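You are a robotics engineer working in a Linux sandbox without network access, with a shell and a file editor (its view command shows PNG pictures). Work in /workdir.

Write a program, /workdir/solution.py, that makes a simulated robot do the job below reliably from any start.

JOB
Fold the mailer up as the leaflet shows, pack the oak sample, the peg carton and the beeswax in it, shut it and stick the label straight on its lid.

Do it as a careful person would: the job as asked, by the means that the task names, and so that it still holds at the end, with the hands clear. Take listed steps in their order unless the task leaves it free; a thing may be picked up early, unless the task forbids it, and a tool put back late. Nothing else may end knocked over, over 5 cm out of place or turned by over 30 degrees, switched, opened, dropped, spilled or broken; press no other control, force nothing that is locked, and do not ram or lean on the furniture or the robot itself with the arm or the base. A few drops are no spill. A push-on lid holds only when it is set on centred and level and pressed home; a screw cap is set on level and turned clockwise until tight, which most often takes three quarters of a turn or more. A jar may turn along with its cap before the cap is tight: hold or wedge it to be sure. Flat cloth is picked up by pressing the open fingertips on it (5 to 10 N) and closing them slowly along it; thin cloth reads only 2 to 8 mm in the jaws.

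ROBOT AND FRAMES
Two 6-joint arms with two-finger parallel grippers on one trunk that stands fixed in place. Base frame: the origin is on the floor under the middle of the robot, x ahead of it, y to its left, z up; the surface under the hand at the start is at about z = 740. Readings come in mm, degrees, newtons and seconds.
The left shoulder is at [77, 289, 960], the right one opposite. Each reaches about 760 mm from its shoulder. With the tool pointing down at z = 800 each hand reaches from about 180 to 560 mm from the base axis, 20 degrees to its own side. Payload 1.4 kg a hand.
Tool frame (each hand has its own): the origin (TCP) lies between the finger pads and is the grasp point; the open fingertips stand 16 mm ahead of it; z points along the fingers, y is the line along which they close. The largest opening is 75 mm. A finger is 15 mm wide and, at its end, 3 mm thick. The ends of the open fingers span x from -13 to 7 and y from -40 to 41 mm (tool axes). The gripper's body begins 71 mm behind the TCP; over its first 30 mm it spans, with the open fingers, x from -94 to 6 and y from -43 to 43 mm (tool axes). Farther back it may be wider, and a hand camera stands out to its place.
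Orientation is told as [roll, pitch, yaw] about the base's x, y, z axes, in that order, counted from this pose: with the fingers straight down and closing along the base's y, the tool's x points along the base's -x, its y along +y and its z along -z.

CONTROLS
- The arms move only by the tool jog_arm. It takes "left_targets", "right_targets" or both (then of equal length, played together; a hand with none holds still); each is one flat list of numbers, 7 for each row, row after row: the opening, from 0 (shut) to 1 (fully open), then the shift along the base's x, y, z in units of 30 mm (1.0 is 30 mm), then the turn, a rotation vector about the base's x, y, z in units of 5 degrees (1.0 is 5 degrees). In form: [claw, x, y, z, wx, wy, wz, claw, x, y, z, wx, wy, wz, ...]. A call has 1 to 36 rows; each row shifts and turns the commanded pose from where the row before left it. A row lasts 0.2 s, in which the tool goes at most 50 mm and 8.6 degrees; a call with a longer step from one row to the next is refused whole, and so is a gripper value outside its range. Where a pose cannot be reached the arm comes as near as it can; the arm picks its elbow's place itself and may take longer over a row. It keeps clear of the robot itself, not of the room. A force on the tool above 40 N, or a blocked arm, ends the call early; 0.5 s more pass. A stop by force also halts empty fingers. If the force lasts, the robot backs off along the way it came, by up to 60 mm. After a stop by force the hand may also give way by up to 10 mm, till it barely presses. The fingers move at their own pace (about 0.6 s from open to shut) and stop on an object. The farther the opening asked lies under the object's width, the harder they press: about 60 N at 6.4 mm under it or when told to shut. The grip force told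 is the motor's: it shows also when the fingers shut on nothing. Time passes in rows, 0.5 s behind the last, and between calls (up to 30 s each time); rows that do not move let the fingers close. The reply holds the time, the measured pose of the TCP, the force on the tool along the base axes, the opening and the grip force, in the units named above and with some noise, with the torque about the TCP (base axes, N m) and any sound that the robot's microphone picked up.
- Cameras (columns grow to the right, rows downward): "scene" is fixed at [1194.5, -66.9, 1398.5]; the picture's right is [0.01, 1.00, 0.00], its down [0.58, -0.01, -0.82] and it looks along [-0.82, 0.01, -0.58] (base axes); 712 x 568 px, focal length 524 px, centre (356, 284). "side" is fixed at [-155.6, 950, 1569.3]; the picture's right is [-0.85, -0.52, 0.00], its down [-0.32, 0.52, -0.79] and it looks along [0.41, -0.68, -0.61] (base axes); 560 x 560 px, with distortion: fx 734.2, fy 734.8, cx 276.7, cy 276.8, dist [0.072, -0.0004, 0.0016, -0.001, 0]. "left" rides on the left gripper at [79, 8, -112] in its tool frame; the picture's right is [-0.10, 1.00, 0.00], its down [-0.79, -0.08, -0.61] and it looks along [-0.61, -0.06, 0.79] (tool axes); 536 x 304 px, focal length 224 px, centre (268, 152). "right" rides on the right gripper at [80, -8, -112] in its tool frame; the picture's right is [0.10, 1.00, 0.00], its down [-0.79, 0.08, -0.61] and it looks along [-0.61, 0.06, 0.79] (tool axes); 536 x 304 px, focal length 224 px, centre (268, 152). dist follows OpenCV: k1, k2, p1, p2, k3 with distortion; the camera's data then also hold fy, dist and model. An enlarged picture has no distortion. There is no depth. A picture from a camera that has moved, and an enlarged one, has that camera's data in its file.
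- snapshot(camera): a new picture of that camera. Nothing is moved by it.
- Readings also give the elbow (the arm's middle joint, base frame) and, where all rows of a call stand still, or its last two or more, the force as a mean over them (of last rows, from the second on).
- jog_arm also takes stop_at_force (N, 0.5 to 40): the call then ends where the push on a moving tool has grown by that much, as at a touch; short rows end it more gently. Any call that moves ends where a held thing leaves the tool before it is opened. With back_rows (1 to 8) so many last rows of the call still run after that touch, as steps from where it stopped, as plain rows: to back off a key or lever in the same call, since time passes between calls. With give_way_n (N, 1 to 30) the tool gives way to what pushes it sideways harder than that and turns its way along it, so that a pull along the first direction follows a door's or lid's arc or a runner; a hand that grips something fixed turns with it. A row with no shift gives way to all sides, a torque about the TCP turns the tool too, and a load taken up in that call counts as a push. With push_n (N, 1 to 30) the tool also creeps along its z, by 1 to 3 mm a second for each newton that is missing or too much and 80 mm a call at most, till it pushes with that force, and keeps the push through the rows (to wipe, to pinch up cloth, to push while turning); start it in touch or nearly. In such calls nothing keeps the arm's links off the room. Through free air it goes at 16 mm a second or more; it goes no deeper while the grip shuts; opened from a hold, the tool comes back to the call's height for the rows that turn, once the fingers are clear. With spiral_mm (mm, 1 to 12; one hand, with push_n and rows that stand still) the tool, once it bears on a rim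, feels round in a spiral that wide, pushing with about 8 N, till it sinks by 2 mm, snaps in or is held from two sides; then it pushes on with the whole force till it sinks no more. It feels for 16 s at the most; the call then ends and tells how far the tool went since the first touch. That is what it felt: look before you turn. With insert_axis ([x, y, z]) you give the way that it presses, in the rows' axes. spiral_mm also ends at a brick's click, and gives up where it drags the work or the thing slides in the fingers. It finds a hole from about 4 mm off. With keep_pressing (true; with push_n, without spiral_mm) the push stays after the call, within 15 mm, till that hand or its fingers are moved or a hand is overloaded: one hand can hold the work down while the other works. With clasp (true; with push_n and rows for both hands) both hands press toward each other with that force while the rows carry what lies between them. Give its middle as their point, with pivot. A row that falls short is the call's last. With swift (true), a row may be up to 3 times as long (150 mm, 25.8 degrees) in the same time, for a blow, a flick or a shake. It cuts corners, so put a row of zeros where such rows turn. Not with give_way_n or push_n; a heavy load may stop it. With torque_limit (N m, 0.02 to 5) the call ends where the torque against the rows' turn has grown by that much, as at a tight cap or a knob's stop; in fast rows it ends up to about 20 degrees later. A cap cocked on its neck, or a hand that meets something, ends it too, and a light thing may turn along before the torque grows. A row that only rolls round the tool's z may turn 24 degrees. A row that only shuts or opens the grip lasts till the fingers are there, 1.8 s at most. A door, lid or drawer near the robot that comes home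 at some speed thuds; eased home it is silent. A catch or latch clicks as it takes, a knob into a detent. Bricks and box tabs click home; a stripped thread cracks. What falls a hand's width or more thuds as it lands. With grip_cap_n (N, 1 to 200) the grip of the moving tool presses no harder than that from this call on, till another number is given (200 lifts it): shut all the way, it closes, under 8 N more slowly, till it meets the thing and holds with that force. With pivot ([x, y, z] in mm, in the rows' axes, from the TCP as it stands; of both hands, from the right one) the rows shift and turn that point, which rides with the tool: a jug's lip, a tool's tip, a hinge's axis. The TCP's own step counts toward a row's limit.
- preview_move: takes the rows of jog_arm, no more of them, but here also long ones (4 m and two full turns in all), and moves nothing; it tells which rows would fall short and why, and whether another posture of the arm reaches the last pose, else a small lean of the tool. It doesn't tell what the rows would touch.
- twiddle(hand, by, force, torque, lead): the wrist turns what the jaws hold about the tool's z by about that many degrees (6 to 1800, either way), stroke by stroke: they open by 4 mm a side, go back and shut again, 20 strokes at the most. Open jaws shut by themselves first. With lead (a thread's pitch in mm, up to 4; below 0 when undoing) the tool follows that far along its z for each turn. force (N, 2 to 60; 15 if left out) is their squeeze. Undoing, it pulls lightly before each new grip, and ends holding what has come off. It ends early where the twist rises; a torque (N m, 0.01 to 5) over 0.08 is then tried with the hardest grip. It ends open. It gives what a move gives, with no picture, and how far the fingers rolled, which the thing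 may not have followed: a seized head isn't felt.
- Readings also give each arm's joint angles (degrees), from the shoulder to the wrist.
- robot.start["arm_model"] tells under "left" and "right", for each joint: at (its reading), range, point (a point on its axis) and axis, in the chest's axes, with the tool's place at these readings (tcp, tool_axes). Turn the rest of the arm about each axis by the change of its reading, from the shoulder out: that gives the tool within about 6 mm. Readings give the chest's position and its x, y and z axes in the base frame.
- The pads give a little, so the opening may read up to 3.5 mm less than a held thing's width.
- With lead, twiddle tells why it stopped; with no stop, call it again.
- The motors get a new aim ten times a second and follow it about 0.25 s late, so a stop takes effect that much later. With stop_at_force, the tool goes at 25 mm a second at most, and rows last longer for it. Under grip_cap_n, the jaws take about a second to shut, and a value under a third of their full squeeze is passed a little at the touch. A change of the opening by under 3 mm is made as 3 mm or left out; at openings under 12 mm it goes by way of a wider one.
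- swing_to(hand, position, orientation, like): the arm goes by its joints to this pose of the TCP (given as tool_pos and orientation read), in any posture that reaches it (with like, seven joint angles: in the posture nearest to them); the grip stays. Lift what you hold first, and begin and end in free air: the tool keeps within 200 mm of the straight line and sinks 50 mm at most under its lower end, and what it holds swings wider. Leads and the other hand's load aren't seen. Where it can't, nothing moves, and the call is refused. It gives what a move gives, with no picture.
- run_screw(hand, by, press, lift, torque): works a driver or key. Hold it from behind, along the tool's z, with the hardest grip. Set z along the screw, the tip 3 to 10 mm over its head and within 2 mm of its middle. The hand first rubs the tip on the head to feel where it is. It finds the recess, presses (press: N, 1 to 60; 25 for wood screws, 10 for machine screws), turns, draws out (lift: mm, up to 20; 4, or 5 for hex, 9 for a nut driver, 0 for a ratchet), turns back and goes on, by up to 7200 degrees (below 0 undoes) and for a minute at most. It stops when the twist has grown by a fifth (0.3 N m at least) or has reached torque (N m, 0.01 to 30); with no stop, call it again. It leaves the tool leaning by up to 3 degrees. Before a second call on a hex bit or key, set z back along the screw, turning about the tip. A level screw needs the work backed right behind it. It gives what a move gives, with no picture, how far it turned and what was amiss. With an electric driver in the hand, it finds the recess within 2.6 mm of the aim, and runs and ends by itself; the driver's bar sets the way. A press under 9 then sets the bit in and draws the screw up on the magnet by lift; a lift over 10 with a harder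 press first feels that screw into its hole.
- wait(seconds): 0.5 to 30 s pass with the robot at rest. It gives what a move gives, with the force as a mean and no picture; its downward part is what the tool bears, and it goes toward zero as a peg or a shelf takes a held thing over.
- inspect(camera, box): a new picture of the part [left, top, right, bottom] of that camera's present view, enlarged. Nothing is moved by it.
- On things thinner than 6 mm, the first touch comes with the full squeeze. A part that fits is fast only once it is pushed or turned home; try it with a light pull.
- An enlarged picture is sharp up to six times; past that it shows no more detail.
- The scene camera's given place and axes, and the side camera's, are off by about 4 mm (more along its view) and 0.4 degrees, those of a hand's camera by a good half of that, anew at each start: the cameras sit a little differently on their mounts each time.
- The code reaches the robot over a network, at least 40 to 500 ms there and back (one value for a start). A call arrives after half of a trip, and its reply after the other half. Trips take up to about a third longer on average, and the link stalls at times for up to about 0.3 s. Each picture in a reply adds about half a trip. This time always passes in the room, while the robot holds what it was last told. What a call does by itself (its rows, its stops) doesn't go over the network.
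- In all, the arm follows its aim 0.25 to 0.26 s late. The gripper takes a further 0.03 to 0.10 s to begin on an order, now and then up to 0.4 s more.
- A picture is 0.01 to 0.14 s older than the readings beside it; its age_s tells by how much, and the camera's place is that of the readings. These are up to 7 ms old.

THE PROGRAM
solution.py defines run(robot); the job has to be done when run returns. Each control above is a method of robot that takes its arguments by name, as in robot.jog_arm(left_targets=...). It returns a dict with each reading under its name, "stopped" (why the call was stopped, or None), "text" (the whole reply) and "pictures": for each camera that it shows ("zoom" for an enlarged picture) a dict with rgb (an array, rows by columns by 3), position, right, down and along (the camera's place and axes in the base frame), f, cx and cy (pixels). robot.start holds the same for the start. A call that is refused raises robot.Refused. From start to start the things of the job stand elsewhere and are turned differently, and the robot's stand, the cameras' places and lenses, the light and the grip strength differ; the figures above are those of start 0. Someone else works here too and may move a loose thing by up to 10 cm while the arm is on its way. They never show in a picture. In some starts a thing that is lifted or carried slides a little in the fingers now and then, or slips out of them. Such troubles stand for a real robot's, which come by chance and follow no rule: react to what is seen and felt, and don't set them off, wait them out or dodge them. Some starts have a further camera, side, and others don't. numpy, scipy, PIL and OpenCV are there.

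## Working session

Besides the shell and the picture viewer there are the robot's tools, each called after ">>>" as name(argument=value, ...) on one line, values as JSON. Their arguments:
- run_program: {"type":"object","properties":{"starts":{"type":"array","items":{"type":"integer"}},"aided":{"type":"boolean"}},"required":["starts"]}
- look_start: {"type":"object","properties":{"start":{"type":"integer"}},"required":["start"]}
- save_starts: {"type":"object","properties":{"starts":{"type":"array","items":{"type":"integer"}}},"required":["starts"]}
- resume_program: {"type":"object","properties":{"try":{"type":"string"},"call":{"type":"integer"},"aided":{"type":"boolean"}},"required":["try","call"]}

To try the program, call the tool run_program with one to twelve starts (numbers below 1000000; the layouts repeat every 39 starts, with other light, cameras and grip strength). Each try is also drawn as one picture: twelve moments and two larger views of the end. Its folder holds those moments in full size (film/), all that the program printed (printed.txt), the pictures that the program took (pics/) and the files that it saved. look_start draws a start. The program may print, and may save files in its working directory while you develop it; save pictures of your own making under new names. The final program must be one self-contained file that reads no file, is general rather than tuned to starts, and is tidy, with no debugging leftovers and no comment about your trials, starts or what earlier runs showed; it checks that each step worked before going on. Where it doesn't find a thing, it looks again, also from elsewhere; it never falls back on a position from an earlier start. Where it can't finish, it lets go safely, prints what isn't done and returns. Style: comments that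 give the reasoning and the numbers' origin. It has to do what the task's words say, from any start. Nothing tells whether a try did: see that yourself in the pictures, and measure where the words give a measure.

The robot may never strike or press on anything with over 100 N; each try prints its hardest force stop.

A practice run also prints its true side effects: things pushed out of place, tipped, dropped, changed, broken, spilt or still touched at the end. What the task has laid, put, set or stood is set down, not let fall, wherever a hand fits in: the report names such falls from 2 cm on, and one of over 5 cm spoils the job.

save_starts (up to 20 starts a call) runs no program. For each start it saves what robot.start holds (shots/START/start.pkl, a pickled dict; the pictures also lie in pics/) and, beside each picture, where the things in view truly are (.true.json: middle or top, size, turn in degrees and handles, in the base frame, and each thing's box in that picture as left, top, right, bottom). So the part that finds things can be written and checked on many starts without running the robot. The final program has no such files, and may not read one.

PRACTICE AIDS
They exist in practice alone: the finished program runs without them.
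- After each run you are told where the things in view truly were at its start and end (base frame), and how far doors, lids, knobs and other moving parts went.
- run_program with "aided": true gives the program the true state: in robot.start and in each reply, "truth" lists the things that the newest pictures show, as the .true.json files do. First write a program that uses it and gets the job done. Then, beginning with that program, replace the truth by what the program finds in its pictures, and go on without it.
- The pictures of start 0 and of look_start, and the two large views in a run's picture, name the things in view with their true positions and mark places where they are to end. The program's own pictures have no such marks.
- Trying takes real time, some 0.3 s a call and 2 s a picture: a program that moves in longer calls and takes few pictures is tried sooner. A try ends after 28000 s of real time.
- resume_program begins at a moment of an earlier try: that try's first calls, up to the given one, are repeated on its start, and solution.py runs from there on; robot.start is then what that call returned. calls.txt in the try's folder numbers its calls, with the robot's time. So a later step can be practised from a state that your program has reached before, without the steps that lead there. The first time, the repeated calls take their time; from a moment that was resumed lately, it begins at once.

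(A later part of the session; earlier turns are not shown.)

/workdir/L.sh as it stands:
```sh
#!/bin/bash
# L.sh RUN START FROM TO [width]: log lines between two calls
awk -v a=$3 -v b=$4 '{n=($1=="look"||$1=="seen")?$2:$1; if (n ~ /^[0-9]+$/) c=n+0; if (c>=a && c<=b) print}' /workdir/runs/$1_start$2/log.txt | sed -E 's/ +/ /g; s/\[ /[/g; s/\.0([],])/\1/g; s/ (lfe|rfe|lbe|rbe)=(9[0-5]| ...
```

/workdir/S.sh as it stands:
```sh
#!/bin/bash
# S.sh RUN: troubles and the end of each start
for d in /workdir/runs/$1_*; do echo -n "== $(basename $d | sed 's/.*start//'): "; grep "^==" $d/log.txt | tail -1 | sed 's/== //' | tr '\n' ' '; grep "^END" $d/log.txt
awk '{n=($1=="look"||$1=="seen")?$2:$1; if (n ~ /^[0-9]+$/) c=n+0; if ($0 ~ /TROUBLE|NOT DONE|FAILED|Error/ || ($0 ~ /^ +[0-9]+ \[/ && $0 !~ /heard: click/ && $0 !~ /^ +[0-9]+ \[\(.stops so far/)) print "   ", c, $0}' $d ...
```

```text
truly, at the start (base frame, mm): mailer middle [338.0, -95.0, 741.0], turned -109.0 degrees; oak sample middle [497.0, 258.0, 748.0], turned -14.0 degrees; mailer inside top [342.0, -97.0, 743.0], turned -109.0 degrees; peg carton middle [363.0, 281.0, 748.0], turned 0.0 degrees; beeswax middle [386.0, 187.0, 748.0], turned -5.0 degrees; label middle [460.0, -405.0, 815.0], turned -112.0 degrees; mailer front wall middle [250.0, -65.0, 741.0], turned to 0.0 degrees (shut 90.0, open 0.0); mailer right outer wall middle [296.0, -216.0, 741.0], turned to -0.0 degrees (shut 90.0, open 0.0); mailer left front ear middle [289.0, 45.0, 741.0], turned to -0.0 degrees (shut 90.0, open 0.0); mailer right front ear middle [213.0, -175.0, 741.0], turned to -0.0 degrees (shut 90.0, open 0.0); mailer left inner wall middle [404.0, 97.0, 741.0], turned to 0.0 degrees (shut 90.0, open 0.0); mailer back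 wall middle [427.0, -126.0, 741.0], turned to -0.0 degrees (shut 90.0, open 0.0); mailer left wall top middle [392.0, 61.0, 741.0], turned to 0.0 degrees (shut 90.0, open 0.0); mailer right wall top middle [284.0, -252.0, 741.0], turned to 0.0 degrees (shut 90.0, open 0.0); mailer right back ear middle [387.0, -235.0, 741.0], turned to 0.0 degrees (shut 90.0, open 0.0); mailer left outer wall middle [380.0, 26.0, 741.0], turned to -0.0 degrees (shut 90.0, open 0.0)
truly, at the end (base frame, mm): mailer middle [386.0, 6.0, 741.0], turned -91.0 degrees; label middle [387.0, -11.0, 810.0], turned -91.0 degrees; mailer right wall top middle [384.0, -84.0, 811.0], turned to 80.8 degrees (shut 90.0, open 0.0); mailer left wall top middle [387.0, 96.0, 810.0], turned to 93.0 degrees (shut 90.0, open 0.0); mailer right outer wall middle [384.0, -88.0, 776.0], turned to 89.7 degrees (shut 90.0, open 0.0); mailer left outer wall middle [387.0, 99.0, 776.0], turned to 89.6 degrees (shut 90.0, open 0.0); mailer right inner wall middle [384.0, -81.0, 778.0], turned to 98.5 degrees (shut 90.0, open 0.0); mailer left inner wall middle [387.0, 92.0, 776.0], turned to 86.4 degrees (shut 90.0, open 0.0); mailer left lid wing middle [388.0, 86.0, 783.0], turned to 93.8 degrees (shut 90.0, open 0.0); mailer lid middle [386.0, 6.0, 808.0], turned to 91.1 degrees (shut 90.0, open 0.0); mailer front wall middle [326.0, 7.0, 776.0], turned to 89.3 degrees (shut 90.0, open 0.0); mailer back wall middle [444.0, 5.0, 776.0], turned to 91.1 degrees (shut 90.0, open 0.0); label feeder middle [490.0, -417.0, 777.0], turned -112.0 degrees; mailer leaflet middle [752.0, 257.0, 873.0], turned -90.0 degrees
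truly, parts that move: mailer front wall turns from 90 (shut) to 0 (open) degrees: 0 at the start, -1 to 92.3 on the way, 89.3 at the end; mailer right outer wall turns from 90 (shut) to 0 (open) degrees: -0 at the start, -2.9 to 90.4 on the way, 89.7 at the end; mailer left front ear turns from 90 (shut) to 0 (open) degrees: -0 at the start, -0 to 172 on the way, 89.5 at the end; mailer right front ear turns from 90 (shut) to 0 (open) degrees: -0 at the start, -0 to 172 on the way, 90.9 at the end; mailer left inner wall turns from 90 (shut) to 0 (open) degrees: 0 at the start, -1.1 to 102.4 on the way, 86.4 at the end; mailer back wall turns from 90 (shut) to 0 (open) degrees: -0 at the start, -0.3 to 92.3 on the way, 91.1 at the end; mailer left wall top turns from 90 (shut) to 0 (open) degrees: 0 at the start, -1.4 to 98.2 on the way, 93 at the end; mailer right wall top turns from 90 (shut) to 0 (open) degrees: 0 at the start, -0.7 to 98 on the way, 80.8 at the end

start 133: the program ran to its end; ended at 1170 s after 707 calls; force stops 0; side effects: none; picture: runs/075_start133/film.png
truly, at the start (base frame, mm): mailer middle [424.0, -99.0, 741.0], turned -89.0 degrees; oak sample middle [545.0, 312.0, 748.0], turned -171.0 degrees; mailer inside top [428.0, -99.0, 743.0], turned -89.0 degrees; peg carton middle [301.0, 313.0, 748.0], turned -142.0 degrees; beeswax middle [489.0, 189.0, 748.0], turned -122.0 degrees; label middle [284.0, -401.0, 815.0], turned -88.0 degrees; mailer right front ear middle [335.0, -217.0, 741.0], turned to -0.0 degrees (shut 90.0, open 0.0); mailer front wall middle [331.0, -101.0, 741.0], turned to 0.0 degrees (shut 90.0, open 0.0); mailer right outer wall middle [427.0, -227.0, 741.0], turned to -0.0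 degrees (shut 90.0, open 0.0); mailer left inner wall middle [420.0, 104.0, 741.0], turned to 0.0 degrees (shut 90.0, open 0.0); mailer right wall top middle [428.0, -265.0, 741.0], turned to 0.0 degrees (shut 90.0, open 0.0); mailer left front ear middle [330.0, 16.0, 741.0], turned to -0.0 degrees (shut 90.0, open 0.0); mailer left wall top middle [421.0, 67.0, 741.0], turned to 0.0 degrees (shut 90.0, open 0.0); mailer right inner wall middle [429.0, -302.0, 741.0], turned to 0.0 degrees (shut 90.0, open 0.0); mailer left outer wall middle [422.0, 29.0, 741.0], turned to -0.0 degrees (shut 90.0, open 0.0); mailer right back ear middle [519.0, -213.0, 741.0], turned to 0.0 degrees (shut 90.0, open 0.0)
truly, at the end (base frame, mm): mailer middle [390.0, 4.0, 741.0], turned -93.0 degrees; label middle [386.0, -19.0, 810.0], turned -93.0 degrees; mailer right wall top middle [385.0, -86.0, 810.0], turned to 93.5 degrees (shut 90.0, open 0.0); mailer left wall top middle [394.0, 94.0, 811.0], turned to 81.3 degrees (shut 90.0, open 0.0); mailer right outer wall middle [385.0, -89.0, 776.0], turned to 89.6 degrees (shut 90.0, open 0.0); mailer right inner wall middle [385.0, -82.0, 776.0], turned to 85.9 degrees (shut 90.0, open 0.0); mailer left outer wall middle [395.0, 97.0, 776.0], turned to 89.7 degrees (shut 90.0, open 0.0); mailer right lid wing middle [387.0, -76.0, 783.0], turned to 93.6 degrees (shut 90.0, open 0.0); mailer left inner wall middle [394.0, 90.0, 778.0], turned to 98.0 degrees (shut 90.0, open 0.0); mailer lid middle [390.0, 4.0, 808.0], turned to 91.2 degrees (shut 90.0, open 0.0); label feeder middle [317.0, -400.0, 777.0], turned -88.0 degrees; mailer front wall middle [330.0, 7.0, 776.0], turned to 89.3 degrees (shut 90.0, open 0.0); mailer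 back wall middle [448.0, 1.0, 776.0], turned to 91.1 degrees (shut 90.0, open 0.0); mailer leaflet middle [741.0, 241.0, 873.0], turned -88.0 degrees
truly, parts that move: mailer right front ear turns from 90 (shut) to 0 (open) degrees: -0 at the start, -0 to 172 on the way, 90.9 at the end; mailer front wall turns from 90 (shut) to 0 (open) degrees: 0 at the start, -1.8 to 92.3 on the way, 89.3 at the end; mailer right outer wall turns from 90 (shut) to 0 (open) degrees: -0 at the start, -5.9 to 90.4 on the way, 89.6 at the end; mailer left inner wall turns from 90 (shut) to 0 (open) degrees: 0 at the start, -0.6 to 105.4 on the way, 98 at the end; mailer right wall top turns from 90 (shut) to 0 (open) degrees: 0 at the start, -1.5 to 98.1 on the way, 93.5 at the end; mailer left front ear turns from 90 (shut) to 0 (open) degrees: -0 at the start, -0 to 172 on the way, 89.5 at the end; mailer left wall top turns from 90 (shut) to 0 (open) degrees: 0 at the start, -1 to 98.2 on the way, 81.3 at the end; mailer right inner wall turns from 90 (shut) to 0 (open) degrees: 0 at the start, -1.3 to 101.5 on the way, 85.9 at the end

start 134: the program ran to its end; ended at 956 s after 623 calls; force stops 0; side effects: none; picture: runs/075_start134/film.png
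truly, at the start (base frame, mm): mailer middle [422.0, 64.0, 741.0], turned -92.0 degrees; oak sample middle [657.0, 313.0, 748.0], turned -9.0 degrees; mailer inside top [426.0, 64.0, 743.0], turned -92.0 degrees; peg carton middle [612.0, 409.0, 748.0], turned 5.0 degrees; beeswax middle [412.0, 384.0, 748.0], turned -107.0 degrees; label middle [576.0, -281.0, 815.0], turned -121.0 degrees; mailer right front ear middle [326.0, -49.0, 741.0], turned to -0.0 degrees (shut 90.0, open 0.0); mailer front wall middle [329.0, 67.0, 741.0], turned to -0.0 degrees (shut 90.0, open 0.0); mailer right outer wall middle [418.0, -64.0, 741.0], turned to -0.0 degrees (shut 90.0, open 0.0); mailer right wall top middle [417.0, -102.0, 741.0], turned to 0.0 degrees (shut 90.0, open 0.0); mailer right inner wall middle [415.0, -139.0, 741.0], turned to 0.0 degrees (shut 90.0, open 0.0); mailer left front ear middle [334.0, 183.0, 741.0], turned to -0.0 degrees (shut 90.0, open 0.0); mailer right back ear middle [510.0, -55.0, 741.0], turned to 0.0 degrees (shut 90.0, open 0.0); mailer left outer wall middle [426.0, 192.0, 741.0], turned to -0.0 degrees (shut 90.0, open 0.0); mailer back wall middle [516.0, 61.0, 741.0], turned to -0.0 degrees (shut 90.0, open 0.0); mailer left wall top middle [428.0, 230.0, 741.0], turned to 0.0 degrees (shut 90.0, open 0.0)
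truly, at the end (base frame, mm): label middle [405.0, -12.0, 810.0], turned -90.0 degrees; mailer right wall top middle [405.0, -84.0, 811.0], turned to 81.1 degrees (shut 90.0, open 0.0); mailer left wall top middle [408.0, 96.0, 810.0], turned to 92.7 degrees (shut 90.0, open 0.0); mailer right outer wall middle [405.0, -88.0, 776.0], turned to 89.7 degrees (shut 90.0, open 0.0); mailer right inner wall middle [405.0, -81.0, 778.0], turned to 98.2 degrees (shut 90.0, open 0.0); mailer left outer wall middle [408.0, 99.0, 776.0], turned to 89.6 degrees (shut 90.0, open 0.0); mailer right lid wing middle [406.0, -75.0, 783.0], turned to 93.3 degrees (shut 90.0, open 0.0); mailer left inner wall middle [408.0, 92.0, 776.0], turned to 86.7 degrees (shut 90.0, open 0.0); mailer left lid wing middle [409.0, 86.0, 783.0], turned to 93.4 degrees (shut 90.0, open 0.0); mailer lid middle [406.0, 6.0, 808.0], turned to 91.2 degrees (shut 90.0, open 0.0); mailer back wall middle [464.0, 5.0, 776.0], turned to 91.1 degrees (shut 90.0, open 0.0); mailer front wall middle [347.0, 7.0, 776.0], turned to 89.3 degrees (shut 90.0, open 0.0); label feeder middle [605.0, -298.0, 777.0], turned -121.0 degrees
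truly, parts that move: mailer right front ear turns from 90 (shut) to 0 (open) degrees: -0 at the start, -0 to 172 on the way, 89.5 at the end; mailer front wall turns from 90 (shut) to 0 (open) degrees: -0 at the start, -0.8 to 92.3 on the way, 89.3 at the end; mailer right outer wall turns from 90 (shut) to 0 (open) degrees: -0 at the start, -3.6 to 90.4 on the way, 89.7 at the end; mailer right wall top turns from 90 (shut) to 0 (open) degrees: 0 at the start, -0.9 to 98.1 on the way, 81.1 at the end; mailer right inner wall turns from 90 (shut) to 0 (open) degrees: 0 at the start, -0.7 to 103.4 on the way, 98.2 at the end; mailer left front ear turns from 90 (shut) to 0 (open) degrees: -0 at the start, -0 to 172 on the way, 89.5 at the end; mailer right back ear turns from 90 (shut) to 0 (open) degrees: 0 at the start, 0 to 172 on the way, 89.5 at the end; mailer left outer wall turns from 90 (shut) to 0 (open) degrees: -0 at the start, -2.7 to 90.4 on the way, 89.6 at the end

start 135: the program ran to its end; ended at 1137 s after 677 calls; force stops 0; side effects: none; picture: runs/075_start135/film.png
truly, at the start (base frame, mm): mailer middle [303.0, -104.0, 741.0], turned -81.0 degrees; oak sample middle [477.0, 263.0, 748.0], turned 165.0 degrees; mailer inside top [307.0, -103.0, 743.0], turned -81.0 degrees; peg carton middle [382.0, 158.0, 748.0], turned -77.0 degrees; beeswax middle [487.0, 172.0, 748.0], turned 69.0 degrees; label middle [515.0, -392.0, 815.0], turned -53.0 degrees; mailer back wall middle [396.0, -89.0, 741.0], turned to -0.0 degrees (shut 90.0, open 0.0); mailer right outer wall middle [323.0, -230.0, 741.0], turned to -0.0 degrees (shut 90.0, open 0.0); mailer front wall middle [211.0, -119.0, 741.0], turned to -0.0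 degrees (shut 90.0, open 0.0); mailer right back ear middle [413.0, -204.0, 741.0], turned to 0.0 degrees (shut 90.0, open 0.0); mailer right front ear middle [231.0, -233.0, 741.0], turned to -0.0 degrees (shut 90.0, open 0.0); mailer right wall top middle [329.0, -268.0, 741.0], turned to 0.0 degrees (shut 90.0, open 0.0); mailer left outer wall middle [283.0, 22.0, 741.0], turned to -0.0 degrees (shut 90.0, open 0.0); mailer right inner wall middle [335.0, -305.0, 741.0], turned to 0.0 degrees (shut 90.0, open 0.0); mailer left back ear middle [376.0, 25.0, 741.0], turned to 0.0 degrees (shut 90.0, open 0.0); mailer left front ear middle [194.0, -4.0, 741.0], turned to -0.0 degrees (shut 90.0, open 0.0)
truly, at the end (base frame, mm): label middle [394.0, -19.0, 810.0], turned 91.0 degrees; mailer right wall top middle [396.0, -85.0, 811.0], turned to 80.8 degrees (shut 90.0, open 0.0); mailer left wall top middle [393.0, 96.0, 810.0], turned to 93.1 degrees (shut 90.0, open 0.0); mailer right outer wall middle [396.0, -88.0, 776.0], turned to 89.7 degrees (shut 90.0, open 0.0); mailer left outer wall middle [393.0, 99.0, 776.0], turned to 89.6 degrees (shut 90.0, open 0.0); mailer right inner wall middle [396.0, -81.0, 778.0], turned to 98.5 degrees (shut 90.0, open 0.0); mailer left inner wall middle [393.0, 92.0, 776.0], turned to 86.3 degrees (shut 90.0, open 0.0); mailer left lid wing middle [395.0, 86.0, 783.0], turned to 93.4 degrees (shut 90.0, open 0.0); mailer lid middle [395.0, 5.0, 808.0], turned to 91.4 degrees (shut 90.0, open 0.0); mailer front wall middle [335.0, 5.0, 776.0], turned to 89.4 degrees (shut 90.0, open 0.0); mailer back wall middle [453.0, 6.0, 776.0], turned to 90.8 degrees (shut 90.0, open 0.0); label feeder middle [542.0, -372.0, 777.0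], turned -53.0 degrees; mailer leaflet middle [746.0, 243.0, 873.0], turned -92.0 degrees
truly, parts that move: mailer back wall turns from 90 (shut) to 0 (open) degrees: -0 at the start, -0.1 to 92.3 on the way, 90.8 at the end; mailer right outer wall turns from 90 (shut) to 0 (open) degrees: -0 at the start, -1.4 to 90.4 on the way, 89.7 at the end; mailer front wall turns from 90 (shut) to 0 (open) degrees: -0 at the start, -0.9 to 92.3 on the way, 89.4 at the end; mailer right back ear turns from 90 (shut) to 0 (open) degrees: 0 at the start, 0 to 172 on the way, 89.5 at the end; mailer right front ear turns from 90 (shut) to 0 (open) degrees: -0 at the start, -0 to 172 on the way, 89.6 at the end; mailer right wall top turns from 90 (shut) to 0 (open) degrees: 0 at the start, -0.1 to 98.5 on the way, 80.8 at the end; mailer left outer wall turns from 90 (shut) to 0 (open) degrees: -0 at the start, -3.9 to 90.4 on the way, 89.6 at the end; mailer right inner wall turns from 90 (shut) to 0 (open) degrees: 0 at the start, 0 to 103.1 on the way, 98.5 at the end

start 136: the program ran to its end; ended at 526 s after 435 calls; force stops 0; side effects: none; picture: runs/075_start136/film.png
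truly, at the start (base frame, mm): mailer middle [357.0, 22.0, 741.0], turned -91.0 degrees; oak sample middle [588.0, 232.0, 748.0], turned -49.0 degrees; mailer inside top [361.0, 22.0, 743.0], turned -91.0 degrees; peg carton middle [557.0, 414.0, 748.0], turned -111.0 degrees; beeswax middle [407.0, 340.0, 748.0], turned -162.0 degrees; label middle [553.0, -295.0, 815.0], turned -82.0 degrees; mailer right front ear middle [263.0, -93.0, 741.0], turned to -0.0 degrees (shut 90.0, open 0.0); mailer right outer wall middle [355.0, -106.0, 741.0], turned to -0.0 degrees (shut 90.0, open 0.0); mailer front wall middle [263.0, 23.0, 741.0], turned to -0.0 degrees (shut 90.0, open 0.0); mailer right wall top middle [355.0, -144.0, 741.0], turned to 0.0 degrees (shut 90.0, open 0.0); mailer right inner wall middle [354.0, -181.0, 741.0], turned to 0.0 degrees (shut 90.0, open 0.0); mailer right back ear middle [447.0, -95.0, 741.0], turned to 0.0 degrees (shut 90.0, open 0.0); mailer back wall middle [450.0, 21.0, 741.0], turned to -0.0 degrees (shut 90.0, open 0.0); mailer left front ear middle [266.0, 139.0, 741.0], turned to -0.0 degrees (shut 90.0, open 0.0); mailer left outer wall middle [358.0, 150.0, 741.0], turned to -0.0 degrees (shut 90.0, open 0.0); mailer right lid wing middle [541.0, -88.0, 741.0], turned to 0.0 degrees (shut 90.0, open 0.0)
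truly, at the end (base frame, mm): mailer middle [357.0, 22.0, 741.0], turned -91.0 degrees; oak sample middle [588.0, 232.0, 748.0], turned -49.0 degrees; mailer inside top [361.0, 22.0, 743.0], turned -91.0 degrees; peg carton middle [557.0, 414.0, 748.0], turned -111.0 degrees; beeswax middle [407.0, 340.0, 748.0], turned -162.0 degrees; label middle [553.0, -295.0, 815.0], turned -82.0 degrees; mailer left inner wall middle [359.0, 225.0, 741.0], turned to 0.0 degrees (shut 90.0, open 0.0); mailer right inner wall middle [354.0, -181.0, 741.0], turned to 0.0 degrees (shut 90.0, open 0.0); mailer left wall top middle [358.0, 188.0, 741.0], turned to 0.0 degrees (shut 90.0, open 0.0); mailer right wall top middle [355.0, -144.0, 741.0], turned to 0.0 degrees (shut 90.0, open 0.0); mailer left outer wall middle [358.0, 150.0, 741.0], turned to -0.0 degrees (shut 90.0, open 0.0); mailer right outer wall middle [355.0, -106.0, 741.0], turned to -0.0 degrees (shut 90.0, open 0.0); mailer left front ear middle [266.0, 139.0, 741.0], turned to -0.0 degrees (shut 90.0, open 0.0); mailer right front ear middle [263.0, -93.0, 741.0], turned to -0.0 degrees (shut 90.0, open 0.0); mailer left back ear middle [450.0, 137.0, 741.0], turned to 0.0 degrees (shut 90.0, open 0.0); mailer right back ear middle [447.0, -95.0, 741.0], turned to 0.0 degrees (shut 90.0, open 0.0)
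truly, parts that move: mailer right front ear turns from 90 (shut) to 0 (open) degrees: -0 at the start, -0 to -0 on the way, -0 at the end; mailer right outer wall turns from 90 (shut) to 0 (open) degrees: -0 at the start, -0 to -0 on the way, -0 at the end; mailer front wall turns from 90 (shut) to 0 (open) degrees: -0 at the start, -0 to -0 on the way, -0 at the end; mailer right wall top turns from 90 (shut) to 0 (open) degrees: 0 at the start, 0 to 0 on the way, 0 at the end; mailer right inner wall turns from 90 (shut) to 0 (open) degrees: 0 at the start, 0 to 0 on the way, 0 at the end; mailer right back ear turns from 90 (shut) to 0 (open) degrees: 0 at the start, 0 to 0 on the way, 0 at the end; mailer back wall turns from 90 (shut) to 0 (open) degrees: -0 at the start, -0 to -0 on the way, -0 at the end; mailer left front ear turns from 90 (shut) to 0 (open) degrees: -0 at the start, -0 to -0 on the way, -0 at the end

start 137: the program ran to its end; ended at 1183 s after 680 calls; force stops 0; side effects: none; picture: runs/075_start137/film.png
truly, at the start (base frame, mm): mailer middle [511.0, -17.0, 741.0], turned 8.0 degrees; oak sample middle [525.0, 396.0, 748.0], turned -82.0 degrees; mailer inside top [511.0, -13.0, 743.0], turned 8.0 degrees; peg carton middle [339.0, 399.0, 748.0], turned -168.0 degrees; beeswax middle [338.0, 262.0, 748.0], turned -155.0 degrees; label middle [488.0, -370.0, 815.0], turned -86.0 degrees; mailer left inner wall middle [310.0, -46.0, 741.0], turned to 0.0 degrees (shut 90.0, open 0.0); mailer left wall top middle [347.0, -40.0, 741.0], turned to 0.0 degrees (shut 90.0, open 0.0); mailer left outer wall middle [385.0, -35.0, 741.0], turned to -0.0 degrees (shut 90.0, open 0.0); mailer left front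 ear middle [409.0, -125.0, 741.0], turned to -0.0 degrees (shut 90.0, open 0.0); mailer left back ear middle [383.0, 58.0, 741.0], turned to 0.0 degrees (shut 90.0, open 0.0); mailer left lid wing middle [379.0, 151.0, 741.0], turned to 0.0 degrees (shut 90.0, open 0.0); mailer tuck flap middle [473.0, 254.0, 741.0], turned to -0.0 degrees (shut 90.0, open 0.0); mailer front wall middle [524.0, -110.0, 741.0], turned to 0.0 degrees (shut 90.0, open 0.0); mailer lid middle [486.0, 166.0, 741.0], turned to -0.0 degrees (shut 90.0, open 0.0); mailer back wall middle [498.0, 75.0, 741.0], turned to -0.0 degrees (shut 90.0, open 0.0)
truly, at the end (base frame, mm): label middle [382.0, -43.0, 810.0], turned -88.0 degrees; mailer right wall top middle [383.0, -115.0, 811.0], turned to 80.4 degrees (shut 90.0, open 0.0); mailer left wall top middle [379.0, 66.0, 811.0], turned to 86.8 degrees (shut 90.0, open 0.0); mailer right outer wall middle [383.0, -118.0, 776.0], turned to 89.7 degrees (shut 90.0, open 0.0); mailer left outer wall middle [378.0, 69.0, 776.0], turned to 89.6 degrees (shut 90.0, open 0.0); mailer right inner wall middle [383.0, -111.0, 778.0], turned to 98.9 degrees (shut 90.0, open 0.0); mailer left inner wall middle [379.0, 62.0, 777.0], turned to 92.5 degrees (shut 90.0, open 0.0); mailer right lid wing middle [384.0, -104.0, 783.0], turned to 94.5 degrees (shut 90.0, open 0.0); mailer lid middle [381.0, -24.0, 808.0], turned to 91.1 degrees (shut 90.0, open 0.0); label feeder middle [520.0, -368.0, 777.0], turned -86.0 degrees; mailer front wall middle [321.0, -26.0, 776.0], turned to 89.3 degrees (shut 90.0, open 0.0); mailer back wall middle [439.0, -23.0, 776.0], turned to 91.1 degrees (shut 90.0, open 0.0); mailer leaflet middle [760.0, 313.0,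 873.0], turned -89.0 degrees
truly, parts that move: mailer left inner wall turns from 90 (shut) to 0 (open) degrees: 0 at the start, -0.6 to 104.4 on the way, 92.5 at the end; mailer left wall top turns from 90 (shut) to 0 (open) degrees: 0 at the start, -0.9 to 98.2 on the way, 86.8 at the end; mailer left outer wall turns from 90 (shut) to 0 (open) degrees: -0 at the start, -3.7 to 90.4 on the way, 89.6 at the end; mailer left front ear turns from 90 (shut) to 0 (open) degrees: -0 at the start, -0 to 172 on the way, 89.5 at the end; mailer left back ear turns from 90 (shut) to 0 (open) degrees: 0 at the start, 0 to 172 on the way, 89.5 at the end; mailer left lid wing turns from 90 (shut) to 0 (open) degrees: 0 at the start, 0 to 172 on the way, 93.8 at the end; mailer tuck flap turns from 90 (shut) to 0 (open) degrees: -0 at the start, -0.1 to 126.8 on the way, 88.4 at the end; mailer front wall turns from 90 (shut) to 0 (open) degrees: 0 at the start, -1.2 to 92.3 on the way, 89.3 at the end

start 138: the program ran to its end; ended at 1043 s after 636 calls; force stops 1, the hardest at 40 N; side effects: none; picture: runs/075_start138/film.png
truly, at the start (base frame, mm): mailer middle [364.0, -30.0, 741.0], turned -107.0 degrees; oak sample middle [562.0, 394.0, 748.0], turned 106.0 degrees; mailer inside top [368.0, -31.0, 743.0], turned -107.0 degrees; peg carton middle [557.0, 202.0, 748.0], turned 115.0 degrees; beeswax middle [416.0, 364.0, 748.0], turned -51.0 degrees; label middle [429.0, -370.0, 815.0], turned -117.0 degrees; mailer front wall middle [275.0, -3.0, 741.0], turned to 0.0 degrees (shut 90.0, open 0.0); mailer right front ear middle [243.0, -114.0, 741.0], turned to -0.0 degrees (shut 90.0, open 0.0); mailer left inner wall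 middle [423.0, 165.0, 741.0], turned to 0.0 degrees (shut 90.0, open 0.0); mailer left front ear middle [310.0, 108.0, 741.0], turned to -0.0 degrees (shut 90.0, open 0.0); mailer right outer wall middle [327.0, -152.0, 741.0], turned to -0.0 degrees (shut 90.0, open 0.0); mailer left wall top middle [412.0, 129.0, 741.0], turned to 0.0 degrees (shut 90.0, open 0.0); mailer left outer wall middle [401.0, 93.0, 741.0], turned to -0.0 degrees (shut 90.0, open 0.0); mailer right wall top middle [317.0, -188.0, 741.0], turned to 0.0 degrees (shut 90.0, open 0.0); mailer right inner wall middle [306.0, -224.0, 741.0], turned to 0.0 degrees (shut 90.0, open 0.0); mailer back wall middle [454.0, -57.0, 741.0], turned to -0.0 degrees (shut 90.0, open 0.0)
truly, at the end (base frame, mm): mailer middle [314.0, -58.0, 741.0], turned -88.0 degrees; mailer inside top [318.0, -58.0, 743.0], turned -88.0 degrees; label middle [357.0, -59.0, 812.0], turned -174.0 degrees; mailer right wall top middle [317.0, -148.0, 810.0], turned to 90.5 degrees (shut 90.0, open 0.0); mailer right outer wall middle [317.0, -151.0, 776.0], turned to 89.6 degrees (shut 90.0, open 0.0); mailer right lid wing middle [317.0, -138.0, 783.0], turned to 93.7 degrees (shut 90.0, open 0.0); mailer right inner wall middle [317.0, -144.0, 776.0], turned to 88.9 degrees (shut 90.0, open 0.0); mailer left wall top middle [311.0, 32.0, 810.0], turned to 91.4 degrees (shut 90.0, open 0.0); mailer back wall middle [372.0, -56.0, 776.0], turned to 91.1 degrees (shut 90.0, open 0.0); mailer lid middle [314.0, -58.0, 808.0], turned to 91.1 degrees (shut 90.0, open 0.0); mailer left outer wall middle [311.0, 36.0, 776.0], turned to 89.6 degrees (shut 90.0, open 0.0); mailer left inner wall middle [311.0, 28.0, 776.0],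 turned to 88.0 degrees (shut 90.0, open 0.0); label feeder middle [458.0, -385.0, 777.0], turned -117.0 degrees; mailer left lid wing middle [313.0, 22.0, 783.0], turned to 93.7 degrees (shut 90.0, open 0.0); mailer front wall middle [255.0, -60.0, 776.0], turned to 89.3 degrees (shut 90.0, open 0.0); mailer leaflet middle [755.0, 311.0, 873.0], turned -87.0 degrees
truly, parts that move: mailer front wall turns from 90 (shut) to 0 (open) degrees: 0 at the start, -1.5 to 92.3 on the way, 89.3 at the end; mailer right front ear turns from 90 (shut) to 0 (open) degrees: -0 at the start, -0 to 172 on the way, 89.5 at the end; mailer left inner wall turns from 90 (shut) to 0 (open) degrees: 0 at the start, -0.5 to 104.8 on the way, 88 at the end; mailer left front ear turns from 90 (shut) to 0 (open) degrees: -0 at the start, -0 to 172 on the way, 89.5 at the end; mailer right outer wall turns from 90 (shut) to 0 (open) degrees: -0 at the start, -2.8 to 90.4 on the way, 89.6 at the end; mailer left wall top turns from 90 (shut) to 0 (open) degrees: 0 at the start, -0.7 to 97.6 on the way, 91.4 at the end; mailer left outer wall turns from 90 (shut) to 0 (open) degrees: -0 at the start, -3.8 to 90.4 on the way, 89.6 at the end; mailer right wall top turns from 90 (shut) to 0 (open) degrees: 0 at the start, -0.5 to 98.2 on the way, 90.5 at the end

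start 139: the program ran to its end; ended at 1073 s after 663 calls; force stops 1, the hardest at 40 N; side effects: none; picture: runs/075_start139/film.png
truly, at the start (base frame, mm): mailer middle [420.0, -109.0, 741.0], turned -68.0 degrees; oak sample middle [579.0, 243.0, 748.0], turned 108.0 degrees; mailer inside top [424.0, -107.0, 743.0], turned -68.0 degrees; peg carton middle [527.0, 339.0, 748.0], turned 176.0 degrees; beeswax middle [416.0, 220.0, 748.0], turned 131.0 degrees; label middle [598.0, -356.0, 815.0], turned -127.0 degrees; mailer front wall middle [334.0, -144.0, 741.0], turned to 0.0 degrees (shut 90.0, open 0.0); mailer left front ear middle [291.0, -36.0, 741.0], turned to -0.0 degrees (shut 90.0, open 0.0); mailer right front ear middle [379.0, -251.0, 741.0], turned to -0.0 degrees (shut 90.0, open 0.0); mailer left outer wall middle [372.0, 10.0, 741.0], turned to -0.0 degrees (shut 90.0, open 0.0); mailer right outer wall middle [468.0, -227.0, 741.0], turned to -0.0 degrees (shut 90.0, open 0.0); mailer left wall top middle [358.0, 45.0, 741.0], turned to 0.0 degrees (shut 90.0, open 0.0); mailer right wall top middle [483.0, -262.0, 741.0], turned to 0.0 degrees (shut 90.0, open 0.0); mailer back wall middle [507.0, -73.0, 741.0], turned to -0.0 degrees (shut 90.0, open 0.0); mailer left inner wall middle [344.0, 79.0, 741.0], turned to 0.0 degrees (shut 90.0, open 0.0); mailer left back ear middle [462.0, 34.0, 741.0], turned to 0.0 degrees (shut 90.0, open 0.0)
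truly, at the end (base frame, mm): label middle [387.0, -27.0, 810.0], turned -84.0 degrees; mailer right wall top middle [398.0, -94.0, 811.0], turned to 85.6 degrees (shut 90.0, open 0.0); mailer left wall top middle [378.0, 85.0, 810.0], turned to 93.1 degrees (shut 90.0, open 0.0); mailer right outer wall middle [398.0, -97.0, 776.0], turned to 89.6 degrees (shut 90.0, open 0.0); mailer left outer wall middle [378.0, 89.0, 776.0], turned to 89.6 degrees (shut 90.0, open 0.0); mailer right inner wall middle [397.0, -90.0, 777.0], turned to 93.8 degrees (shut 90.0, open 0.0); mailer right lid wing middle [398.0, -84.0, 783.0], turned to 94.6 degrees (shut 90.0, open 0.0); mailer left inner wall middle [379.0, 82.0, 776.0], turned to 86.3 degrees (shut 90.0, open 0.0); mailer left lid wing middle [380.0, 76.0, 783.0], turned to 92.9 degrees (shut 90.0, open 0.0); mailer lid middle [388.0, -4.0, 808.0], turned to 91.1 degrees (shut 90.0, open 0.0); mailer tuck flap middle [332.0, -11.0, 775.0], turned to 88.5 degrees (shut 90.0, open 0.0); mailer front wall middle [329.0, -11.0, 776.0], turned to 89.3 degrees (shut 90.0, open 0.0); mailer back wall middle [446.0, 2.0, 776.0], turned to 91.1 degrees (shut 90.0, open 0.0); label feeder middle [624.0, -376.0, 777.0], turned -127.0 degrees; mailer leaflet middle [805.0, 241.0, 873.0], turned -89.0 degrees
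truly, parts that move: mailer front wall turns from 90 (shut) to 0 (open) degrees: 0 at the start, -1.9 to 92.3 on the way, 89.3 at the end; mailer left front ear turns from 90 (shut) to 0 (open) degrees: -0 at the start, -0 to 172 on the way, 89.5 at the end; mailer right front ear turns from 90 (shut) to 0 (open) degrees: -0 at the start, -0 to 172 on the way, 91 at the end; mailer left outer wall turns from 90 (shut) to 0 (open) degrees: -0 at the start, -5 to 90.4 on the way, 89.6 at the end; mailer right outer wall turns from 90 (shut) to 0 (open) degrees: -0 at the start, -4.1 to 90.4 on the way, 89.6 at the end; mailer left wall top turns from 90 (shut) to 0 (open) degrees: 0 at the start, -1.4 to 98.2 on the way, 93.1 at the end; mailer right wall top turns from 90 (shut) to 0 (open) degrees: 0 at the start, -1 to 98.1 on the way, 85.6 at the end; mailer back wall turns from 90 (shut) to 0 (open) degrees: -0 at the start, -0.1 to 92.3 on the way, 91.1 at the end

start 140: the program ran to its end; ended at 1034 s after 654 calls; force stops 0; side effects: none; picture: runs/075_start140/film.png
truly, at the start (base frame, mm): mailer middle [463.0, -32.0, 741.0], turned -33.0 degrees; oak sample middle [539.0, 371.0, 748.0], turned -66.0 degrees; mailer inside top [465.0, -29.0, 743.0], turned -33.0 degrees; peg carton middle [343.0, 204.0, 748.0], turned 103.0 degrees; beeswax middle [426.0, 386.0, 748.0], turned -12.0 degrees; label middle [328.0, -346.0, 815.0], turned -69.0 degrees; mailer left front ear middle [315.0, -46.0, 741.0], turned to -0.0 degrees (shut 90.0, open 0.0); mailer left wall top middle [325.0, 58.0, 741.0], turned to -0.0 degrees (shut 90.0, open 0.0); mailer left outer wall middle [356.0, 38.0, 741.0], turned to -0.0 degrees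 (shut 90.0, open 0.0); mailer left inner wall middle [293.0, 79.0, 741.0], turned to 0.0 degrees (shut 90.0, open 0.0); mailer front wall middle [412.0, -110.0, 741.0], turned to 0.0 degrees (shut 90.0, open 0.0); mailer left back ear middle [416.0, 108.0, 741.0], turned to 0.0 degrees (shut 90.0, open 0.0); mailer left lid wing middle [475.0, 182.0, 741.0], turned to 0.0 degrees (shut 90.0, open 0.0); label feeder middle [359.0, -335.0, 777.0], turned -69.0 degrees; mailer back wall middle [515.0, 46.0, 741.0], turned to -0.0 degrees (shut 90.0, open 0.0); mailer right front ear middle [510.0, -173.0, 741.0], turned to -0.0 degrees (shut 90.0, open 0.0)
truly, at the end (base frame, mm): label middle [383.0, -17.0, 810.0], turned -91.0 degrees; mailer right wall top middle [389.0, -88.0, 810.0], turned to 93.0 degrees (shut 90.0, open 0.0); mailer left wall top middle [395.0, 92.0, 811.0], turned to 88.7 degrees (shut 90.0, open 0.0); mailer right outer wall middle [389.0, -91.0, 776.0], turned to 89.6 degrees (shut 90.0, open 0.0); mailer left outer wall middle [395.0, 96.0, 776.0], turned to 89.6 degrees (shut 90.0, open 0.0); mailer right inner wall middle [389.0, -84.0, 776.0], turned to 86.4 degrees (shut 90.0, open 0.0); mailer right lid wing middle [391.0, -78.0, 783.0], turned to 94.6 degrees (shut 90.0, open 0.0); mailer left inner wall middle [395.0, 88.0, 777.0], turned to 90.7 degrees (shut 90.0, open 0.0); label feeder middle [359.0, -335.0, 777.0], turned -69.0 degrees; mailer lid middle [392.0, 2.0, 808.0], turned to 91.2 degrees (shut 90.0, open 0.0); mailer front wall middle [333.0, 4.0, 776.0], turned to 89.1 degrees (shut 90.0, open 0.0); mailer back wall middle [450.0, 0.0, 776.0], turned to 91.1 degrees (shut 90.0, open 0.0)
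truly, parts that move: mailer left front ear turns from 90 (shut) to 0 (open) degrees: -0 at the start, -0 to 172 on the way, 89.5 at the end; mailer left wall top turns from 90 (shut) to 0 (open) degrees: -0 at the start, -0.6 to 98.2 on the way, 88.7 at the end; mailer left outer wall turns from 90 (shut) to 0 (open) degrees: -0 at the start, -3.7 to 90.4 on the way, 89.6 at the end; mailer left inner wall turns from 90 (shut) to 0 (open) degrees: 0 at the start, -0.2 to 103.2 on the way, 90.7 at the end; mailer front wall turns from 90 (shut) to 0 (open) degrees: 0 at the start, -1 to 92.3 on the way, 89.1 at the end; mailer left back ear turns from 90 (shut) to 0 (open) degrees: 0 at the start, 0 to 172 on the way, 90.1 at the end; mailer left lid wing turns from 90 (shut) to 0 (open) degrees: 0 at the start, 0 to 172 on the way, 93.8 at the end; mailer back wall turns from 90 (shut) to 0 (open) degrees: -0 at the start, -0.2 to 92.3 on the way, 91.1 at the end
```

```bash
cd /workdir; ./S.sh 075 150 8
```

```text
== 129: stick the label done at call 826 t=1351 END 826 1351.4 cpu 58 wall 2294 MB 474
 274 TROUBLE fold the right front ear the right front ear did not come up
== 130: crease the tuck flap done at call 609 t=916 END 731 1087.9 cpu 62 wall 1845 MB 465
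 425 425 ['stopped in row 3 (left hand): the held thing left the tool; the commanded pose is now the measured one', ('stopped in row 3 (left hand)', '
 628 NOT DONE shut the lid
 674 NOT DONE shut the lid
 693 TROUBLE shut the lid the card is not in the jaws
 715 TROUBLE shut the lid the card is not in the jaws
 730 FAILED shut the lid could not shut the lid
== 131: stick the label done at call 699 t=1063 END 699 1063.4 cpu 51 wall 1849 MB 411
== 132: stick the label done at call 678 t=1091 END 678 1091.2 cpu 48 wall 1911 MB 401
 124 124 ['stopped in row 2 (right hand): the force on the tool passed its limit at 40 N (the readings are from after the stop); the commanded pose is
== 133: stick the label done at call 707 t=1170 END 707 1170.1 cpu 49 wall 1985 MB 470
 458 458 ['stopped in row 7 (left hand): the held thing left the tool; the commanded pose is now the measured one', ('stopped in row 7 (left hand)', '
 458 TROUBLE pack the oak sample stopped in row 7 (left hand): the held thing left the tool; the commanded pose is now the measured one
== 134: stick the label done at call 623 t=956 END 623 955.8 cpu 41 wall 1695 MB 297
== 135: stick the label done at call 677 t=1137 END 677 1137.3 cpu 47 wall 1966 MB 416
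== 136: look round done at call 27 t=37 END 435 525.8 cpu 34 wall 605 MB 222
 123 TROUBLE make room the oak sample cannot be reached
 225 TROUBLE make room the oak sample cannot be reached
 327 TROUBLE make room the oak sample cannot be reached
 429 TROUBLE make room the oak sample cannot be reached
 435 FAILED make room could not make room
== 137: stick the label done at call 680 t=1183 END 680 1183.1 cpu 48 wall 1993 MB 293
== 138: shut the lid done at call 584 t=942 END 636 1042.2 cpu 45 wall 1973 MB 328
 355 355 ['stopped in row 5 (left hand): the force on the tool passed its limit at 40 N (the readings are from after the stop); the commanded pose is 
 636 FAILED stick the label the mailer has been moved
== 139: stick the label done at call 663 t=1073 END 663 1072.9 cpu 44 wall 1812 MB 365
 222 222 ['stopped in row 17 (left hand): the force on the tool passed its limit at 40 N (the readings are from after the stop); the commanded pose is
== 140: stick the label done at call 654 t=1034 END 654 1034.3 cpu 47 wall 1818 MB 377
```

```bash
cd /workdir; cat > F.sh <<'EOF'
#!/bin/bash
# F.sh RUN START FROM TO [width]: as L.sh, without the angles of a finished box and repeated looks
./L.sh $1 $2 $3 $4 400 | awk '!(/look/ && p==$2) {print} {p=$2}' | sed -E 's/ (ba|fr|ro|rt|ri|lo|lt|row|low|bw|fw)=(8[6-9]|9[0-2])//g; s/ (rwt|riw|lwt|liw)=(7[89]|[89][0-9]|10[01])//g; s/ li=90 (lw|\|)/ \1/' | cut -c1-${5:-170}
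EOF
chmod +x F.sh; ./F.sh 075 130 590 640; echo; ./F.sh 075 138 584 640; echo; ./F.sh 075 136 0 62 | grep -v learnt | tail -22
```

```text
591 t=890 120: l [-66 37 134] err[0 -3 -5] w43.4 g1 F[-5 -3 3] M=391,-1,741,-90,0 llw=119 rlw=94 li=3
592 t=892 170: l [-52 53 133] err[-7 0 -6] w13.1 g2 F[-2 -4 1] M=391,-1,741,-90,0 llw=165 li=2 rlw=94
593 t=894 flat: l [-51 56 133] err[-6 0 -6] w6.8 g26 F[-3 -3 1] M=391,0,741,-90,0 llw=172 rlw=94
594 t=896 let: l [-97 39 140] err[1 0 1] w49.9 g0 F[1 -5 0] M=391,0,741,-90,0 llw=93 rlw=94
 look 598 231/565 [387.1 -0.6 -90.3] rw=94 lw=104 | M=391,0,741,-90,0 rlw=94 llw=93
== fold the left wing done at call 599 t=900
601 t=905 pinched: l [-39 51 221] err[-1 -3 -7] w2.2 g54 F[-1 -2 1] M=391,0,741,-90,0 tf=14 rlw=94 llw=93
602 t=908 creased: l [-39 93 176] err[-1 -3 9] w2.2 g53 F[0 0 6] M=391,0,741,-90,0 tf=108 llw=93 li=-33 rlw=94
603 t=910 back: l [-39 54 212] err[-1 -2 -2] w2.2 g54 F[-1 -2 -1] M=391,0,742,-90,0 tf=51 rlw=94 llw=93 li=-7
 look 608 236/568 [387.7 -0.2 -90.8] li=-6 tu=55 rw=94 lw=104 | M=392,0,741,-90,0 rlw=94 li=-4 llw=93
== crease the tuck flap done at call 609 t=916
612 t=926 lid 42: l [-22 -48 128] err[-2 0 -1] w50.2 g1 F[-3 -4 4] M=392,0,741,-90,0 rlw=94 tf=85 li=52 llw=93
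615 t=930 folded: l [-31 -21 119] err[-15 -11 -12] w40.9 g2 F[-6 -6 2] M=396,1,741,-93,0 rlw=94 tf=98 li=61 llw=93
618 t=934 folded: l [-24 -22 110] err[-14 2 -7] w40.9 g1 F[2 1 1] M=402,0,741,-96,0 tf=98 rlw=94 li=61 llw=93
621 t=938 folded: l [-21 -32 95] err[-7 4 7] w40.9 g2 F[0 -3 5] M=402,0,741,-96,0 tf=92 rlw=94 li=70 llw=93
622 t=942 opened: l [-29 -24 96] err[-4 -3 -6] w74.9 g1 F[0 -2 1] M=402,0,741,-96,0 tf=55 rlw=94 li=76 llw=93
623 t=943 down: l [-35 -38 75] err[-10 -11 6] w74.5 g0 F[-2 -3 18] M=402,0,741,-96,0 tf=34 rlw=94 li=87
624 t=944 home: l [-36 -38 73] err[-11 -11 4] w74.9 g0 F[-2 -3 22] M=402,0,741,-96,0 tf=30 rlw=94 li=88
625 t=947 off: l [-26 -25 100] err[-1 2 0] w74.9 g0 F[-2 -4 -1] M=402,0,741,-96,0 tf=43 rlw=94 li=74 llw=93
 look 628 46/459 [388.3 0.5 -91.1] li=42 tu=90 rw=94 lw=104 | M=402,0,741,-96,0 rlw=94 li=52 tf=46
NOT DONE shut the lid
 look 636 113/332 [396.8 8. -97.8] li=45 tu=90 rw=94 lw=103 | M=401,8,741,-98,0 llw=92 rlw=94
 look 640 478/980 [397.6 7.3 -97.9] li=49 tu=47 rw=94 lw=104 | M=401,8,741,-98,0 llw=92 rlw=94

== shut the lid done at call 584 t=942
 look 587 311/688 [390.7 -11.7 -86.9] li=89 tu=88 rw=95 lfe=97 lw=96 | M=397,-10,741,-87,0
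 seen 592 label 0.82 422-371j 63 err -7.1 -1.1 -0.4 z=815 tilt=0
label plan (np.float64(0.008), np.float64(0.0), -1, np.int64(55), np.int64(45), 0)
599 t=972 label pinched: r [347 -8 89] err[1 4 4] w0.3 g53 F[1 4 0] M=397,-10,741,-87,0
600 t=975 label peeled: r [363 16 176] err[0 1 1] w0.3 g54 F[0 1 -3] M=397,-10,741,-87,0
empty 41.3
 look 605 288/915 [389.9 -12.1 -87.1] li=89 tu=88 rw=95 lfe=97 lw=96 | li=91 rlw=94
608 t=986 label over: r [21 -10 144] err[0 -1 -1] w0.3 g55 F[1 -2 0] li=91 rlw=94
609 t=988 label laid: r [22 -11 126] err[2 0 0] w0.3 g54 F[0 1 2] li=91 rlw=94
610 t=990 label laid: r [21 -28 81] err[0 2 2] w0.3 g54 F[-1 2 3] li=91 rlw=94
614 t=997 holds: l [-88 20 71] err[1 0 -2] w0.0 g41 F[-3 -1 16] li=91 rlw=94
616 t=1000 label left: r [17 -65 80] err[-3 1 1] w14.3 g0 F[-5 3 -4] li=91 rlw=94
629 t=1024 holds: l [-89 -2 71] err[-1 -2 -2] w0.0 g38 F[-3 0 17] li=89 rlw=94
631 t=1034 wiped: r [46 -39 82] err[-6 4 1] w0.3 g53 F[-1 -2 -2] li=91 rlw=94
 look 636 0/694 [389.9 -12.1 -87.1] li=89 tu=88 rw=95 lfe=97 lw=96 | M=314,-58,741,-88,0 rlw=94 li=91
FAILED stick the label the mailer has been moved
END 636 1042.2 cpu 45 wall 1973 MB 328

blank 0.8615022
 seen 26 beeswax 0.91 406+336j -0 err -1.3 -3.6 0.0 z=748 tilt=0
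 seen 26 peg carton 0.78 554+410j 69 err -3.4 -4.4 0.1 z=748 tilt=0
 seen 26 oak sample 0.47 584+227j 132 err -4.3 -5.1 0.6 z=748 tilt=0
 seen 26 label 0.76 551-298j 98 err -1.6 -3.4 0.0 z=815 tilt=0
lies {'ears': array([385.3, -29.1, -88.7]), 'box': array([385.3, -29.1, -88.7]), 'lid': array([390. , 4.7, -90.1])} 0.0016262262934825474
== look round done at call 27 t=37
 seen 31 oak sample 0.26 584+229j 131 err -4.4 -2.6 0.3 z=748 tilt=0
 seen 43 oak sample 0.50 584+228j 131 err -4.0 -4.3 -0.2 z=748 tilt=0
 seen 46 oak sample 0.27 583+229j 132 err -4.5 -2.9 1.1 z=748 tilt=0
 seen 59 oak sample 0.50 585+228j 131 err -3.5 -4.2 -0.3 z=748 tilt=0
 seen 62 oak sample 0.28 584+229j 131 err -4.4 -2.9 0.5 z=748 tilt=0
```

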